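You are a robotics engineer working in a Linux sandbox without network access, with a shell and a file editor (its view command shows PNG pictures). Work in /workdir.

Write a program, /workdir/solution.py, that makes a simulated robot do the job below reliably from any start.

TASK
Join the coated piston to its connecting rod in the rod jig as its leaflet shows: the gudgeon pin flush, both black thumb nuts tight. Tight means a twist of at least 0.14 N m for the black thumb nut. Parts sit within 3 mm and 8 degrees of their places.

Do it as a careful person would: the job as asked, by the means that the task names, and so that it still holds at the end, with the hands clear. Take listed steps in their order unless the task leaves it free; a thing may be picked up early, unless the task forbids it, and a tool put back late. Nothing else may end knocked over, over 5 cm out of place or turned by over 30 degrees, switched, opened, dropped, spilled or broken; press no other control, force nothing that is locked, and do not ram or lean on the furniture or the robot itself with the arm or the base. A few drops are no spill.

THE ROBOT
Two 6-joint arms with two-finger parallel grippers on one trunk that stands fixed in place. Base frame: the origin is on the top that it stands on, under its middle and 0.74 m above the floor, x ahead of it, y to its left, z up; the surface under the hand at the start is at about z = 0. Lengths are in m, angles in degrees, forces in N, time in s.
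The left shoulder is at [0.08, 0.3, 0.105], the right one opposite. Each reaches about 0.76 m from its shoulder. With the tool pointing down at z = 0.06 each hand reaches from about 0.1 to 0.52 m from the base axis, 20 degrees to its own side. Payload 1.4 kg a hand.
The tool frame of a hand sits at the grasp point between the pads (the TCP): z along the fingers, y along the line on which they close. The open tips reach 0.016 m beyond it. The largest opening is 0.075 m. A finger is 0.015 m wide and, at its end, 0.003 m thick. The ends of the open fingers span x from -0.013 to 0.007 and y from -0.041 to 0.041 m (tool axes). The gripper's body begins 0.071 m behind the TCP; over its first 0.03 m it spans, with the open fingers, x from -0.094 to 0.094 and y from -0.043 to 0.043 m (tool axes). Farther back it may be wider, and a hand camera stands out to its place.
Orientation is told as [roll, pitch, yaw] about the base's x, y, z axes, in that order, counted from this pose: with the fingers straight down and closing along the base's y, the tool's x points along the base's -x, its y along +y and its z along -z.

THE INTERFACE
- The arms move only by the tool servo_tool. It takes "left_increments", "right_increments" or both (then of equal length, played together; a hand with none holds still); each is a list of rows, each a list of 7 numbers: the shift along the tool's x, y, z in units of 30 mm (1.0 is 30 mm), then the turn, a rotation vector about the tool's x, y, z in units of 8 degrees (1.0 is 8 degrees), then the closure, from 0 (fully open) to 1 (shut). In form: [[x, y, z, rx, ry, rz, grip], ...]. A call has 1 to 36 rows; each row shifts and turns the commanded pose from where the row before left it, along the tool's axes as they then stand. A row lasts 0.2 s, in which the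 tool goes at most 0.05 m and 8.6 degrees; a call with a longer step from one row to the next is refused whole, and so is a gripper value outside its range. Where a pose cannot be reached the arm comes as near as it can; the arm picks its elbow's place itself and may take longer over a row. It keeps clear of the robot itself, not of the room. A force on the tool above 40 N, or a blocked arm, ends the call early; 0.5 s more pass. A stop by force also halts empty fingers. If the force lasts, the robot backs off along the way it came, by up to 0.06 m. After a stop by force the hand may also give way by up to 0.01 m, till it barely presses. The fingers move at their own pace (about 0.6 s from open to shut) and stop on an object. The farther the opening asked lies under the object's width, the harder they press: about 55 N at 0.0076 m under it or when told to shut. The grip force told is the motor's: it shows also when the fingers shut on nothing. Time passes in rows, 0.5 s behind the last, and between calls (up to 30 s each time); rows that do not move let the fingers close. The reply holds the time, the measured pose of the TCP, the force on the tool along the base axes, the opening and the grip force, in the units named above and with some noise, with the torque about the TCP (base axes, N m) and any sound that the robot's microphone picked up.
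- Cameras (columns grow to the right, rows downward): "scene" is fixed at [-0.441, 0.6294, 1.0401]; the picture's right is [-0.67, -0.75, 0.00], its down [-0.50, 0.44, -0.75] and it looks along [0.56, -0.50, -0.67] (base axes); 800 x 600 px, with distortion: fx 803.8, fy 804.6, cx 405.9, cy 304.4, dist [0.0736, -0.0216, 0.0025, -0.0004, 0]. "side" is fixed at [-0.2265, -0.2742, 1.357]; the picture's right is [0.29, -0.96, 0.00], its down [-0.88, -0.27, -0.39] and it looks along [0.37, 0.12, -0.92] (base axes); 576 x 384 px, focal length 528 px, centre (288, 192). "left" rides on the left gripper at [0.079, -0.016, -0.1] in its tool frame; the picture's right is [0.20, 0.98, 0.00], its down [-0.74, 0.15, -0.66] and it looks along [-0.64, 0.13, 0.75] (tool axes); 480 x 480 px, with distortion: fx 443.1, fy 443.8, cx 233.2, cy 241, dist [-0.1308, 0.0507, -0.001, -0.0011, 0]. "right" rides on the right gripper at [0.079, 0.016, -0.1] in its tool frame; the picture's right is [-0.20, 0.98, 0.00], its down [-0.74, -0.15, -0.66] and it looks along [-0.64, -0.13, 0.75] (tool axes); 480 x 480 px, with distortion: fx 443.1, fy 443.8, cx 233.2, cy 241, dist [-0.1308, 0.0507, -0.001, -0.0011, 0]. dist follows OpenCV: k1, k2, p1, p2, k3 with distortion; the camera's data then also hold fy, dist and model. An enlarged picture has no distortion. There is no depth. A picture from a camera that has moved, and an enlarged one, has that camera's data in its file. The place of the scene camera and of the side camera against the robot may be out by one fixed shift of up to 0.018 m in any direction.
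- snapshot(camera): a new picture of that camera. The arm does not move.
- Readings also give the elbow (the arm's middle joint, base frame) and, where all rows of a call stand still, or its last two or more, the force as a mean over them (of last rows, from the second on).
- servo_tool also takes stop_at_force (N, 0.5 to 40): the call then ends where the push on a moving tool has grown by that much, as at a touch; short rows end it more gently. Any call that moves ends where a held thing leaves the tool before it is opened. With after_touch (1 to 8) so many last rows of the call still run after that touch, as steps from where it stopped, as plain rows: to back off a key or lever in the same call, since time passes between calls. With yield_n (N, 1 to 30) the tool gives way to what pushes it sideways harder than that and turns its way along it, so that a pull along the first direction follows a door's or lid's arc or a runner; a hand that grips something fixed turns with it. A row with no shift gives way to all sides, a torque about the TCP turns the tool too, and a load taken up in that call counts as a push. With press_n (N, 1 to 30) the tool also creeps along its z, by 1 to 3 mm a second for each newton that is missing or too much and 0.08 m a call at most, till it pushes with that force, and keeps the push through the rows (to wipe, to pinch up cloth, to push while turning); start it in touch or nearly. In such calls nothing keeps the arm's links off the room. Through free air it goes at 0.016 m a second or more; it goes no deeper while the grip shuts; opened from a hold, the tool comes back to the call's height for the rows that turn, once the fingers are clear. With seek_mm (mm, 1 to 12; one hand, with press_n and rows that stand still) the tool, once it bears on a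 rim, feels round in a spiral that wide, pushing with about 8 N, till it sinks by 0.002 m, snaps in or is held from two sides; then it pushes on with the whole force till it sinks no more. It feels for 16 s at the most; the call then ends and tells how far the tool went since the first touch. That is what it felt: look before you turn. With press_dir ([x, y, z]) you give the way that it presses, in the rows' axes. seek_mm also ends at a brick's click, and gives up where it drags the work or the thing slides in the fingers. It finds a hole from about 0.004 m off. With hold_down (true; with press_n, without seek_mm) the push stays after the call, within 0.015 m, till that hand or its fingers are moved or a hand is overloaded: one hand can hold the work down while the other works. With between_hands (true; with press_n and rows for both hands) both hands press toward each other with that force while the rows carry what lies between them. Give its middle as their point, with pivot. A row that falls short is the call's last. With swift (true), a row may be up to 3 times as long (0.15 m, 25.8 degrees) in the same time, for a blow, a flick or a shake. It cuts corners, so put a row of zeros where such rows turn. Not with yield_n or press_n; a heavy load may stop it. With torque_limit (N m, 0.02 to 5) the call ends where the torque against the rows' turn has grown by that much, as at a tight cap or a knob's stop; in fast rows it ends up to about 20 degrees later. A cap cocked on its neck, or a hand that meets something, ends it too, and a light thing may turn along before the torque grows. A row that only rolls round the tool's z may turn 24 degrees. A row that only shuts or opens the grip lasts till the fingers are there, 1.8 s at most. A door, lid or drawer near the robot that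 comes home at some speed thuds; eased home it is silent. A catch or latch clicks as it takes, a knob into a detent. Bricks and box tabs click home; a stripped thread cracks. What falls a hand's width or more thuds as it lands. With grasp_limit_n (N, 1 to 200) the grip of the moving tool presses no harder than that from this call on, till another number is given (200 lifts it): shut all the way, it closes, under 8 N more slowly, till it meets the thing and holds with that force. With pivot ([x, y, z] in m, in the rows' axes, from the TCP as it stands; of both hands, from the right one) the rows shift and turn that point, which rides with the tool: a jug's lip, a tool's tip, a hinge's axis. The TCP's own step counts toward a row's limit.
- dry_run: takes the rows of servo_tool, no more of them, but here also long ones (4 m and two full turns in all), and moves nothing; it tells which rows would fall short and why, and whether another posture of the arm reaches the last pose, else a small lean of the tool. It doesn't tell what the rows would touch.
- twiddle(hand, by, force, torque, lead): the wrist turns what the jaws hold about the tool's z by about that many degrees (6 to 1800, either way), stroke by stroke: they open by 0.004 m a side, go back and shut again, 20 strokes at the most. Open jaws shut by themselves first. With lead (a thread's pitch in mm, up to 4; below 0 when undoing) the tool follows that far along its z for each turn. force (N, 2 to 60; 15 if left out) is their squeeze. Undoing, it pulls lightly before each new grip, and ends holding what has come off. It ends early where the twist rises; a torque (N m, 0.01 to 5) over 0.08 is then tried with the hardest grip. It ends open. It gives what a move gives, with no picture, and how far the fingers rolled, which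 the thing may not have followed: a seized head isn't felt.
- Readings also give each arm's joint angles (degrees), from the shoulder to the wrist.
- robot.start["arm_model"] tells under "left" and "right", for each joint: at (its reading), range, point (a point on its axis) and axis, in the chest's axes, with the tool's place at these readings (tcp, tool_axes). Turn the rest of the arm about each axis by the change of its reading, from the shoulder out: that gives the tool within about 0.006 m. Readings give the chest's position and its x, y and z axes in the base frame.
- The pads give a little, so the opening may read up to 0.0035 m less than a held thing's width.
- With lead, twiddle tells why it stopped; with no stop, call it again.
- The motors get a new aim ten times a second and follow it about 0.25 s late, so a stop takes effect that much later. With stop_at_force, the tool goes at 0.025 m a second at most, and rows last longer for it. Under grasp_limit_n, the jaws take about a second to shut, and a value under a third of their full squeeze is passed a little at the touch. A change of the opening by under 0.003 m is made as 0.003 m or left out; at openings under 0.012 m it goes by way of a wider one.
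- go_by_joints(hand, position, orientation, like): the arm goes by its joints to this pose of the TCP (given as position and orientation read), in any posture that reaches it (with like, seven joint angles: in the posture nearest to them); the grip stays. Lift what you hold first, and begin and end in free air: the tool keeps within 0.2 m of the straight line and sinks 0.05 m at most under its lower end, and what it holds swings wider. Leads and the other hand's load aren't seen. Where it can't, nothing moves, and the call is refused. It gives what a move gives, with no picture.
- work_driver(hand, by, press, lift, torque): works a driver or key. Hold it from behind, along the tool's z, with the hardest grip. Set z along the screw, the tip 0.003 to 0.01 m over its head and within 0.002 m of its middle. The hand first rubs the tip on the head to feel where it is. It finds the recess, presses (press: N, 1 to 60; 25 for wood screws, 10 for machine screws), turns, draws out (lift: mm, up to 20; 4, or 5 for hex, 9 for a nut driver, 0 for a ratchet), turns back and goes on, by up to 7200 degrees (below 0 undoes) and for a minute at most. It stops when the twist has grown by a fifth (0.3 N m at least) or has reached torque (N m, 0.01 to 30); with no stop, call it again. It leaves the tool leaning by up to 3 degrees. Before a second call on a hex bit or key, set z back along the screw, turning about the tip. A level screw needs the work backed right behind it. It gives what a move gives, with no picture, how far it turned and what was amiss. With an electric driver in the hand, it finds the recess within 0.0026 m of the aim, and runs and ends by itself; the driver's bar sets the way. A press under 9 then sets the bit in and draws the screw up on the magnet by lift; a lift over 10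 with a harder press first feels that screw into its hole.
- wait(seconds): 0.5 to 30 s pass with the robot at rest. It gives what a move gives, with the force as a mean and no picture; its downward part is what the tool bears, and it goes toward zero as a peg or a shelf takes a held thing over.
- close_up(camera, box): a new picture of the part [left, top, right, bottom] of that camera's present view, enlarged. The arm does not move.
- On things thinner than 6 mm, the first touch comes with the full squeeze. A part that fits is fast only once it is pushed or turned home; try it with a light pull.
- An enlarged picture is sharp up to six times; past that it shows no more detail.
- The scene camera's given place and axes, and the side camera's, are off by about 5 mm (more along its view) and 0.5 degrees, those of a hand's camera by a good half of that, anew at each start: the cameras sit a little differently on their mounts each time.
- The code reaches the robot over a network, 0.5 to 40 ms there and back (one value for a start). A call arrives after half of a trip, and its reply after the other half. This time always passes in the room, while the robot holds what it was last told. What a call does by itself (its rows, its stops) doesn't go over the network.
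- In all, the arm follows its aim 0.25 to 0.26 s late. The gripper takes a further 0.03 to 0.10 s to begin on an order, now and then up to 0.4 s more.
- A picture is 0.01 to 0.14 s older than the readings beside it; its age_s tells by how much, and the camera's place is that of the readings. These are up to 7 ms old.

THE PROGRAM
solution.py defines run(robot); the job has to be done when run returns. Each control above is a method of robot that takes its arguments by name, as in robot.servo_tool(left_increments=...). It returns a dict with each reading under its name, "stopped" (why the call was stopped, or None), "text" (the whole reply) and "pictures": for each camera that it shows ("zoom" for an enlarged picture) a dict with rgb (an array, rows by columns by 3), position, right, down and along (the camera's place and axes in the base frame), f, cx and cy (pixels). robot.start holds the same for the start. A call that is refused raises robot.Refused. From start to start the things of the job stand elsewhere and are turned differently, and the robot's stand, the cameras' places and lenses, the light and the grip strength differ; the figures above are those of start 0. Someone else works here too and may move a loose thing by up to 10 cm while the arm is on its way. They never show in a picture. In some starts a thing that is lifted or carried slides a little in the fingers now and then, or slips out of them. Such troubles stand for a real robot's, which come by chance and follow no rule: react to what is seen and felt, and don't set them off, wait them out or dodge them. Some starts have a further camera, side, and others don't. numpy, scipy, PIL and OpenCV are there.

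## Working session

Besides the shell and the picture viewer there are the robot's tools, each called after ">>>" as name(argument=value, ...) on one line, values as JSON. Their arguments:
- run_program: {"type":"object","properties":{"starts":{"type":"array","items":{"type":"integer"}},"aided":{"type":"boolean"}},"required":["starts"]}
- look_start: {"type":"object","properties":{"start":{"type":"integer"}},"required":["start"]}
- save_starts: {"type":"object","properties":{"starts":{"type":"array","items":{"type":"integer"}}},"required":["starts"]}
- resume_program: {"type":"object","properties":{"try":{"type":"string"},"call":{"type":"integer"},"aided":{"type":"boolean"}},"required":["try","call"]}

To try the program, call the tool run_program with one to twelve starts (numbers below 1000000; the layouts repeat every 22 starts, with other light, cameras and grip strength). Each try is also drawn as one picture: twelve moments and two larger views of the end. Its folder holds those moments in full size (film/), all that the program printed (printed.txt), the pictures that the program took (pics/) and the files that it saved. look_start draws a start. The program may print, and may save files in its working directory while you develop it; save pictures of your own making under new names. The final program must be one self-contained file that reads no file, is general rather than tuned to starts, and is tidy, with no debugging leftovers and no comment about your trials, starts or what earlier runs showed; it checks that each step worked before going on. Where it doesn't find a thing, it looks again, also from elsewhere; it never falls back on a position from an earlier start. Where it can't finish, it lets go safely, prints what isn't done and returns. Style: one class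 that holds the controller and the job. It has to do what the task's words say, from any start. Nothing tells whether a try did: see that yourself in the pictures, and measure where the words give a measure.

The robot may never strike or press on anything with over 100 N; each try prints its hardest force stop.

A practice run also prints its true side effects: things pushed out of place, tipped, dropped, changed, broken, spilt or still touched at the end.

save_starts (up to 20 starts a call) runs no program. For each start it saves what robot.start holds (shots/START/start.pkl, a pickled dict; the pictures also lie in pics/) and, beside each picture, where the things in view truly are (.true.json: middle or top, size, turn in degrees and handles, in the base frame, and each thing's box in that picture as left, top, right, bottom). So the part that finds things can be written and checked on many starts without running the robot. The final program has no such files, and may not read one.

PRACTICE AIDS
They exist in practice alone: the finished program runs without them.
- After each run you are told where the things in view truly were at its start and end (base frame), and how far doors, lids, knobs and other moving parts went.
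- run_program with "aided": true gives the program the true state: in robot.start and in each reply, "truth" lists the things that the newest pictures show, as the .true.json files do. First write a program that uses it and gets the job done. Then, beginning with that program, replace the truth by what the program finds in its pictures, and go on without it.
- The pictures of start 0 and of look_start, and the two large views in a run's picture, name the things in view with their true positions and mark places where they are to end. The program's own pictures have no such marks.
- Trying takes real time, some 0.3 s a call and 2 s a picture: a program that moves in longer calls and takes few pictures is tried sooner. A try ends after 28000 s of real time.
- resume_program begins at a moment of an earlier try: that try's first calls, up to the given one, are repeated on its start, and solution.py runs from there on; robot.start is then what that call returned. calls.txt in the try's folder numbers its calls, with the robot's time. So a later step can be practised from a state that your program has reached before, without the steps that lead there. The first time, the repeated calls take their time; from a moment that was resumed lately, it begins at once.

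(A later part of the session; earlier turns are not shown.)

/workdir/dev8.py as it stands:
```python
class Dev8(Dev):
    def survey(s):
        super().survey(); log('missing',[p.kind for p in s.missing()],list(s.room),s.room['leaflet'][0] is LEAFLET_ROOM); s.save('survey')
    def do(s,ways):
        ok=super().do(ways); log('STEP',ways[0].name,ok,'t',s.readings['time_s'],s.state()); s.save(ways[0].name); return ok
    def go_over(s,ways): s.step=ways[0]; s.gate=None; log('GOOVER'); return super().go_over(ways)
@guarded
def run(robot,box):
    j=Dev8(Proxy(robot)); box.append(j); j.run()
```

```bash
cd /workdir && ls && wc -l src/*.py && cat build.sh
```

```text
__pycache__
ba.py
build.sh
cal10.pkl
camu.py
ctx.sh
dev0.py
dev1.py
dev2.py
dev3.py
dev4.py
dev5.py
dev6.py
dev7.py
dev8.py
dev9.py
dev_r.py
devlib.py
devtail.py
dv.py
e1.py
e11.py
e12.py
e13.py
e2.py
e3.py
e4.py
ed1.py
ed10.py
ed11.py
ed2.py
ed3.py
ed4.py
ed5.py
ed6.py
ed7.py
ed8.py
ed9.py
finger.pkl
jig.pkl
jigs.pkl
kin.py
mem.txt
mk.sh
mont.py
new_hands.txt
nuts.py
o1.txt
o2.txt
o43a.txt
o43b.txt
off.py
parts.pkl
parts2.pkl
parts_p.py
pics
play.pkl
plot.py
prof
pulserows.pkl
runs
shots
showp.py
solution.py
src
src_ctx10
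src_ctx11
src_ctx12a
src_ctx2
src_ctx7
src_ctx8
src_ctx9
start0
sub.py
t1.py
t10.py
t11.py
t12.py
t13.py
t14.py
t15.py
t16.py
t17.py
t18.py
t19.py
t2.py
t20.py
t21.py
t22.py
t23.py
t24.py
t25.py
t26.py
t27.py
t28.py
t29.py
t3.py
t30.py
t31.py
t32.py
t33.py
t34.py
t35.py
t36.py
t37.py
t38.py
t39.py
t4.py
t40.py
t41.py
t42.py
t43.py
t5.py
t50.py
t51.py
t52.py
t53.py
t54.py
t55.py
t56.py
t57.py
t58.py
t59.py
t6.py
t60.py
t61.py
t62.py
t63.py
t64.py
t65.py
t66.py
t67.py
t7.py
t70.py
t71.py
t72.py
t73.py
t74.py
t8.py
t80.py
t81.py
t82.py
t83.py
t84.py
t85.py
t86.py
t87.py
t88.py
t89.py
t9.py
t90.py
t91.py
t92.py
t93.py
t94.py
t95.py
t96.py
t97.py
t98.py
view
which.txt
z13.pkl
   193 src/a_geom.py
   126 src/b_arm.py
    75 src/b_models.py
   261 src/b_things.py
   175 src/c_find.py
   209 src/c_vision.py
   294 src/f_move.py
   278 src/g_look.py
   137 src/h_parts.py
   711 src/i_hands.py
    29 src/j_job.py
     4 src/z_run.py
  2492 total
#!/bin/bash
# usage: build.sh [dev tail file]
cd /workdir
if [ -n "$1" ]; then T="devtail.py $1"; else T=src/z_run.py; fi
cat src/a_*.py src/b_arm.py src/b_models.py src/b_things.py src/c_vision.py src/c_find.py src/[d-y]_*.py $T > solution.py; python -c "import solution"
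```

```bash
cd /workdir && ./build.sh dev8.py && cat t43.py && (timeout 500 python t43.py 29:7 29:2 29:16 29:12 > o43a.txt 2>&1 &) ; (cd /workdir && timeout 500 python t43.py 29:4 29:11 29:14 29:15 > o43b.txt 2>&1 &); ls /workdir/runs | grep ^029
```

```text
from off import *
solution.LOG=open('/dev/null','w')
for x in sys.argv[1:]:
    run,st=map(int,x.split(':')); j=ck(run,st,'survey'); j.errand=None; out=[]; t0=time.time()
    for a in j.arms.values(): a.read=PARKED.copy()
    if j.room["leaflet"][0] is LEAFLET: j.room["leaflet"]=(LEAFLET_ROOM,j.room["leaflet"][1])
    def pick(p): out.append('%s%s %s%.0f'%(p.part.kind,'' if p.stops[1].step else '~',p.hand[0],p.rating)+''.join('(%.1f)'%(s.room*1e3) for s in p.stops if s.room<ROOMS[0])); j.arms[p.hand].load=None; j.errand=p
    def put_down(h,pose): q=j.errand.part; q.pose=tipped(q.kind,pose,KINDS[q.kind].rests+KINDS[q.kind].rare,28)
    j.pick=pick; j.put_down=put_down
    for ways in STEPS:
        try: p=j.fetch(ways); q=p.part
        except Trouble as e: out.append('!!'+str(e)); q=(j.loose(ways[0].kind) or [p for p in j.missing() if p.kind==ways[0].kind])[0]
        q.pose=j.seat(ways[0])
        if q.kind=='pin':
          for step in ways:
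            stop=j.jig_stop(step,3.5*MM); stop.move,stop.back,stop.gap=stop.move*.032/step.run,0,0
            p=j.open_up(q,pushes(),[stop]); out.append('push '+(p and '%s%.0f'%(p.hand[0],p.rating) or '!!'))
        q.place=ways[0].place; j.placed[ways[0].name]=q
    print(x,', '.join(out),'%.0fs'%(time.time()-t0),flush=True)
029_start0
029_start11
029_start12
029_start14
029_start15
029_start16
029_start17
029_start18
029_start2
029_start4
029_start7
029_start9
```

```bash
cd /workdir && sed -n 1,330p src/i_hands.py
```

```text
    # ------------------------------------------------------------ choosing a hold

    def ease(self, hand, tools):
        """How readily an arm takes some poses: above the table, far from its joints' ends, with the fingers pointing
        down, and unlike those with which the present step has gone wrong."""
        margins = self.margin(hand, backward(self.arms[hand].base, tools))
        ratings = 0.2 * np.minimum(margins, 15) - np.arccos(-tools[..., 2, 2].clip(-1, 1))
        for failed in self.arms[hand].failures:
            ratings -= np.sum(tools[..., :3, :3] * failed[:3, :3], axis=(-1, -2)) > 1 + 2 * np.cos(15 * DEG)
        lowest = (tools[..., 2, :3] @ HAND_CORNERS[hand].T).min(-1) + tools[..., 2, 3]
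        return np.where((margins > 2) & (lowest > 0), ratings, -np.inf)

    def rate(self, hand, tools, stop, opening, obstacles, least):
        """How well a hand gets to each of some poses at a stop and away, either backing off or by the stop's move."""
        ways = [tools] + [way for share in (1, 0.5, 0.2) for way in (frame(share * stop.move) @ tools, backed(tools, share * stop.back))]
        ratings, room = self.ease(hand, np.array(ways)).min(0), np.full(len(tools), np.inf)
        for way in ways:
            left = np.isfinite(ratings) & (room > least)
            if left.any():
                joints = backward(self.arms[hand].base, way[left])
                room[left] = np.minimum(room[left], self.clearance(hand, joints, obstacles, opening, close=True))
        return np.where(room > least, ratings + np.minimum(0.65 * room / MM, 4), -np.inf)

    def best_hold(self, hand, part, holds, stops, obstacles, beaten):
        """Of some holds on a part, the best with which a hand gets to each stop and away again, or None.

        A stop is a pose of the part, the move that it leaves by, how far the empty hand backs off, the fingers' gap to
        the part and the room that they need. Each hold is first rated as if nothing were in the way, and checked only
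        when that puts it ahead."""
        alike = KINDS[part.kind].alike
        tools = np.array([stop.pose @ alike @ holds.tools[:, None] for stop in stops])
        ratings, checked = self.ease(hand, tools) + 4, np.zeros(tools.shape[:3], bool)
        while True:
            totals = holds.merits + ratings.max(2).sum(0)
            best = np.argmax(totals)
            if totals[best] <= beaten:
                return None
            turns = ratings[:, best].argmax(1)
            pending = [k for k, turn in enumerate(turns) if not checked[k, best, turn]]
            if not pending:
                return Record(hand=hand, part=part, stops=stops, rating=totals[best], width=holds.widths[best],
                              tools=alike[turns] @ holds.tools[best])
            k = pending[-1]
            hopes = holds.merits[:, None] + ratings[k] + np.delete(ratings, k, axis=0).max(2).sum(0)[:, None]
            hopes[checked[k]] = -np.inf
            batch = np.argsort(-hopes, axis=None)[:100]
            batch = np.unravel_index(batch[hopes.flat[batch] > beaten - 1e-9], hopes.shape)
            opening = holds.widths[batch[0]].max() + 2 * stops[k].gap
            ratings[k][batch] = self.rate(hand, tools[k][batch], stops[k], opening, obstacles, stops[k].room)
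            checked[k][batch] = True

    def surroundings(self, *without):
        """For each hand, what it has to keep from, but for some parts, while the other one is parked."""
        return {hand: self.obstacles(hand, 7 * MM, without, arm_bodies(other, self.arms[other].base, PARKED, WIDEST))
                for hand, other in OTHER.items()}

    def choose(self, part, holds, courses, surroundings):
        """The best hand and hold for a part, on the best of some courses of stops, or None."""
        best = None
        for hand, stops in product(HANDS, courses):
            best = self.best_hold(hand, part, holds, stops, surroundings[hand], best.rating if best else 0) or best
        return best

    def seat(self, step, gap=0.0, mate=None):
        """Where a step's part has to go, or a gap short of that, going by where one of its mates is."""
        mate = self.placed[mate or step.gates[-1].mate]
        guide = self.placed.get(GUIDES.get(mate.kind), mate)
        axes = guide.pose @ inverse(guide.place)
        return frame(mate.pose[:3, 3] - carry(axes, mate.place[:3, 3])) @ axes @ frame(step.way * gap) @ step.place

    def table_stop(self, pose):
        return Record(pose=pose, move=EZ * LIFT, back=BACK_OFF, gap=PICK_GAP, room=ROOMS[0], step=None)

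    def jig_stop(self, step, gap):
        pose = self.seat(step, gap)
        move = self.seat(step, step.run)[:3, 3] - pose[:3, 3]
        return Record(pose=pose, move=move, back=step.back, gap=RELEASE_GAP, room=ROOMS[0], step=step)

    def plan(self, part, start, goals, surroundings):
        """The best hand, hold and way to take a part from one stop to any of some in the jig, or None."""
        return self.choose(part, setting_grasps(part.kind), [[start, goal] for goal in goals], surroundings)

    def free_poses(self, part, rests):
        """Poses in which a part could lie on a free spot of the table, the roomier and more central ones rather first."""
        cells = self.table_cells(0.17)
        bodies = [*self.room.values(), *self.trunk(), *self.things(part)]
        room = distance_field(body_points(bodies, 4 * MM), 0.1)(cells + 5 * MM * EZ) - part.shape.radius
        merits = np.minimum(room, 0.04) - 0.2 * np.linalg.norm(cells - [0.26, -0.04, 0], axis=1)
        while rests and (room > 0.012).any():
            spot = cells[np.argmax(np.where(room > 0.012, merits + self.rng.normal(0, 0.015, len(cells)), -np.inf))]
            yield on_table(part.shape, turned(EZ, self.rng.uniform(0, 360)) @ rests[self.rng.integers(len(rests))], spot)

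    def plan_leg(self, part, start, poses, surroundings):
        """The best plan for moving a part to one of some poses on the table, or None. It turns by a right angle at most."""
        poses = [release_pose(part.kind, pose, start.pose) for pose in poses]
        poses = [pose for pose in poses if nearest_up(part.kind, [start.pose], pose)[2] > 0]
        for fall in FALLS.get(part.kind, [0]):
            courses = [[start, self.table_stop(frame(EZ * fall * MM) @ pose)] for pose in poses]
            plan = self.choose(part, grasps(part.kind, True), courses, surroundings)
            if plan:
                return plan
        return None

    def plan_relay(self, part, start, goals):
        """A plan to put a part down in a handy pose, from which it can be taken to a goal; failing that, in one from which
        it can be taken to a handy pose, or at all."""
        kind, surroundings, handy, options = KINDS[part.kind], self.surroundings(part), [], []
        for pose in islice(self.free_poses(part, kind.rests * 2 + kind.rare[-1:]), 90):
            onward = self.plan(part, self.table_stop(pose), goals, surroundings)
            leg = onward and self.plan_leg(part, start, [pose], surroundings)
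            handy += [pose] if onward else []
            options += [(leg.rating + 2 * onward.rating, len(options), leg)] if leg else []
            if len(options) > 4 or len(handy) > 20:
                break
        if options:
            return max(options)[2]
        for pose in islice(self.free_poses(part, kind.rests + kind.rare), 150):
            leg = self.plan_leg(part, start, [pose], surroundings)
            if leg:
                onward = self.plan_leg(part, self.table_stop(pose), handy[:6], surroundings)
                options.append((leg.rating + 2 * onward.rating if onward else 0, len(options), leg))
            if sum(option[0] > 0 for option in options) > 2:
                break
        return max(options)[2] if options else None

    def open_up(self, part, holds, stops):
        """The best plan for getting to one of some stops, or None.

        Loose parts that are in the way are moved aside first. Where it is tight even so, the stops ask for less room."""
        courses = [[stop] for stop in stops]
        for room in ROOMS:
            for stop in stops:
                stop.room = room
            for _ in range(4):
                others = [each for each in self.loose() if each is not part and not self.in_jig(each)]
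                free = self.choose(part, holds, courses, self.surroundings(part, *others))
                plan = free and self.choose(part, holds, courses, self.surroundings(part))
                if not free or (plan and plan.rating > free.rating - 2.5) or not self.move_aside(others, free):
                    break
            if plan:
                return plan
        return None

    def move_aside(self, parts, plan):
        """Moves that one of some parts away which lies nearest to the hand in a plan; tells whether there was a way to."""
        stop, errand = plan.stops[0], self.errand
        tools = [frame(share * stop.move) @ stop.pose @ plan.tools[0] for share in (0, 1)]
        distances = cKDTree(body_points([body for tool in tools for body in hand_bodies(tool, plan.width)], 6 * MM)).query
        part = min(parts, key=lambda each: distances(carry(each.pose, each.shape.points))[0].min())
        for rests in (KINDS[part.kind].rests, KINDS[part.kind].rare):
            poses = (pose for pose in islice(self.free_poses(part, rests), 200) if distances(pose[:3, 3])[0] > 0.1)
            leg = self.plan_leg(part, self.table_stop(part.pose), islice(poses, 12), self.surroundings(part))
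            if leg:
                self.pick(leg)
                self.put_down(leg.hand, leg.stops[1].pose)
                self.errand = errand
                return True
        return False

    # ------------------------------------------------------------ taking a part and putting it down

    def go(self, hand, tool):
        joints = backward(self.arms[hand].base, tool)
        if self.margin(hand, joints) < -1 or not self.travel(hand, joints):
            raise Trouble('the %s hand found no way' % hand)

    def pick(self, plan):
        """Takes a part as planned, watching it on the way in, and lifts it."""
        hand, part, grasp, arm = plan.hand, plan.part, plan.tools[0], self.arms[plan.hand]
        self.errand = plan
        self.park(OTHER[hand])
        self.set_grip(hand, plan.width + 2 * PICK_GAP)
        self.go(hand, backed(part.pose @ grasp, BACK_OFF))
        self.unsettle(part, [2, 2, 0], [0, 0, 3])
        for length in (BACK_OFF, 18 * MM, 0):
            goal = backed(part.pose @ grasp, length)
            if length < BACK_OFF:
                self.shift(hand, backed(goal, 3 * MM * (length == 0)))
                self.settle(hand, goal, goal[:3, 3], spread(1.0 if length == 0 else 2.0, 1.2), length > 0)
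            if not self.look_at(hand, part) and length:
                raise Trouble('the %s is not where it was' % part.kind)
        self.settle(hand, part.pose @ grasp, self.tool(hand)[:3, 3], spread(0.7, 0.8), False)
        if np.linalg.norm((part.pose @ grasp - self.tool(hand))[:3, 3]) > 4 * MM:
            raise Trouble('the hand was held up on its way to the %s' % part.kind)
        self.set_grip(hand, 0, grasp_limit_n=KINDS[part.kind].squeeze)
        hold = inverse(self.tool(hand)) @ part.pose
        pinched = carry(hold, grasp[:3, 3])
        upright = rotation(np.cross(hold[:3, :3] @ grasp[:3, 1], EY))
        hold = frame(pinched * [1, 0, 1], upright) @ frame(-pinched) @ hold
        arm.load, arm.hold, arm.width, arm.misses = part, hold @ grasp @ inverse(plan.tools[1]), plan.width, 0
        self.note(self.readings)
        self.unsettle(part, [1.5, 0.7, 1.5], [1.5, 3, 1.5], self.tool(hand)[:3, :3], anew=True)
        self.check_grip(hand)
        self.shift(hand, frame(plan.stops[0].move) @ self.tool(hand))
        self.check_grip(hand)
        self.look_at(hand, part)

    def holds(self, hand):
        return -4.5 * MM < self.arms[hand].opening - self.arms[hand].width < 3 * MM

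    def check_grip(self, hand):
        if not self.holds(hand):
            raise Trouble('the %s is not in the hand' % self.arms[hand].load.kind)

    def check_hold(self, hand, step):
        """Checks that a part which has slid in the fingers can still be set in."""
        arm = self.arms[hand]
        if np.abs(pose_twist(arm.hold @ self.errand.tools[1]) / spread(2.5, 5)).max() > 1:
            obstacles, stop = self.surroundings(arm.load)[hand], self.jig_stop(step, step.drop)
            tools = self.aim(hand, step, step.drop)[None]
            if self.rate(hand, tools, stop, arm.width + 2 * RELEASE_GAP, obstacles, 0.6 * MM)[0] == -np.inf:
                raise Trouble('the %s has slid in the fingers' % arm.load.kind)

    def carry_to(self, hand, pose):
        """Takes the held part through the air to a pose; it may slide in the fingers on the way."""
        arm = self.arms[hand]
        self.go(hand, pose @ inverse(arm.hold))
        self.check_grip(hand)
        self.unsettle(arm.load, [1, 0.2, 1], [0.5, 2, 0.5], self.tool(hand)[:3, :3])
        self.look_at(hand, arm.load)

    def release(self, hand, back=BACK_OFF):
        """Lets go of the load and backs off."""
        arm, part = self.arms[hand], self.arms[hand].load
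        self.set_grip(hand, max(arm.width, arm.opening) + 2 * RELEASE_GAP)
        arm.load = None
        self.unsettle(part, [1, 1, 2], 2, anew=True)
        self.shift(hand, backed(self.tool(hand), back), 3 * MM, False)

    def put_down(self, hand, pose):
        arm, part = self.arms[hand], self.arms[hand].load
        self.carry_to(hand, frame(EZ * LIFT) @ pose)
        for height in (12 * MM, 4 * MM):
            self.shift(hand, frame(EZ * height) @ pose @ inverse(arm.hold))
        self.settle(hand, pose @ inverse(arm.hold), pose[:3, 3], spread((3, 3, 0.8), 1.5), False, 8)
        if part.pose[2, 3] > pose[2, 3] + 8 * MM:
            raise Trouble('the %s was held up on its way down' % part.kind)
        self.release(hand)
        pose = tipped(part.kind, part.pose, KINDS[part.kind].rests + KINDS[part.kind].rare, 30)
        self.found(part, pose, carry(pose, part.shape.middle) + EZ)
        if not self.look_at(hand, part):
            raise Trouble('the %s did not stay where it was put' % part.kind)

    def lay_down(self, hand):
        """Puts the held part back where it lay, or else on a free spot, as gently as its hold allows."""
        arm, part, home = self.arms[hand], self.arms[hand].load, self.errand.stops[0].pose
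        kind, obstacles, held = KINDS[part.kind], self.surroundings(part)[hand], [frame(axes=part.pose[:3, :3])]
        options = [(kind.rests, 0), (kind.rests, 5), (kind.rare, 0), (kind.rests, 15), (held, 0)]
        spots = (frame(EZ * height * MM) @ pose for rests, height in options for pose in islice(self.free_poses(part, rests), 40))
        for pose in chain([] if self.in_jig(part, home) else [home], spots):
            poses = pose @ kind.alike
            ratings = self.rate(hand, poses @ inverse(arm.hold), self.table_stop(pose), arm.width + 2 * RELEASE_GAP, obstacles, MM)
            if np.isfinite(ratings).any():
                return self.put_down(hand, poses[np.argmax(ratings)])
        raise Trouble('no spot was found for the %s' % part.kind)

    # ------------------------------------------------------------ bringing a part to its place

    def aim(self, hand, step, gap, mate=None):
        """The tool's pose that has the held part a gap short of its place."""
        return self.seat(step, gap, mate) @ inverse(self.arms[hand].hold)

    def gap(self, part, step, gate):
        """How far a part is short of its place."""
        seat = self.seat(step, 0, gate.mate)
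        return (carry(part.pose, gate.point) - carry(seat, gate.point)) @ seat[:3, :3] @ step.place[:3, :3].T @ step.way

    def stand_ins(self, hand, tools):
        """An arm's bodies with its tool at each of some poses, and as it is."""
        arm = self.arms[hand]
        postures = backward(arm.base, np.array([*tools, self.tool(hand)]))
        return [arm_bodies(hand, arm.base, joints, arm.opening) for joints in postures if np.isfinite(joints).all()]

    def post(self, hand, point, others, cost):
        """Brings a hand's camera, clear of some bodies, to that view of a point whose eye costs least."""
        arm = self.arms[hand]
        options = self.viewpoints(hand, point, (0.19, 0.3), (0, 55), 8000, others)[:120]
        order = np.argsort([cost(eye) for eye in (forward(arm.base, options) @ arm.mount)[:, :3, 3]])
        return any(self.travel(hand, joints) and self.take_bearings(hand) for joints in options[order[:4]])

    def post_watcher(self, hand, tools, part, pose, gate):
        """Brings the other hand's camera to where it adds most to what is known of how a part stands to a gate.

        The part will be at a pose then and the hand at the first of some poses, all of which the camera keeps clear of."""
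        worker = self.stand_ins(hand, tools)
        shown, mates = (part.shape, pose), [(each.shape, each.pose) for each in self.placed.values()]
        middle, point, scales = carry(pose, part.shape.middle), carry(pose, gate.point), self.scales(gate.fit)
        effects = self.thing_effects(part, point) - self.thing_effects(self.placed[gate.mate], point)
        known = np.linalg.inv(effects @ self.doubt @ effects.T + np.diag(0.2 * gate.fit ** 2))

        def cost(eye):
            view = imagined_view(eye, middle, 2 * part.shape.radius + 0.05)
            left = blur(view, [shown], worker[0] + mates, point) + blur(view, mates, worker[0] + [shown], point)
            return np.trace(scales @ np.linalg.inv(known + np.linalg.inv(left)) @ scales.T)

        return self.post(OTHER[hand], middle, sum(worker, [shown]), cost)

    def watch_gate(self, hand, step, gate):
        final = self.aim(hand, step, step.drop)
        tools = [self.aim(hand, step, gate.contact + HOVER), final, backed(final, step.back)]
        self.post_watcher(hand, tools, self.arms[hand].load, self.seat(step, gate.contact + HOVER), gate)
        self.follow(hand, False)

    def mates(self, part=None):
        return [each for each in self.placed.values() if each is not self.jig and each is not part]

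    def watch(self, part, hands=HANDS):
        """Sights a part and those that are in place; tells whether a camera found it, or None if none could show it."""
        found = [self.look_at(hand, part, self.mates(part)) for hand in hands]
        return max((each for each in found if each is not None), default=None)

    def inspect(self, part, gate):
        """Sights a part in the jig with both hands, each from where it sees most."""
        for hand in HANDS:
            self.post_watcher(hand, [], part, part.pose, gate)
        return self.watch(part)

    def jostle_mates(self, kept=0.95):
        for mate in self.mates():
            self.jostle(mate, kept)

    def follow(self, hand, touching):
        """Sights the held part and its mates again; where they may have touched, all of them may have moved."""
        arm, part = self.arms[hand], self.arms[hand].load
        self.unsettle(part, np.array([0.1, 0.03, 0.1]) * (1 + 2 * touching), 0.15 + 0.3 * touching, self.tool(hand)[:3, :3])
        if touching:
            self.jostle_mates()
        self.check_grip(hand)
        found = self.watch(part, [hand, OTHER[hand]])
```

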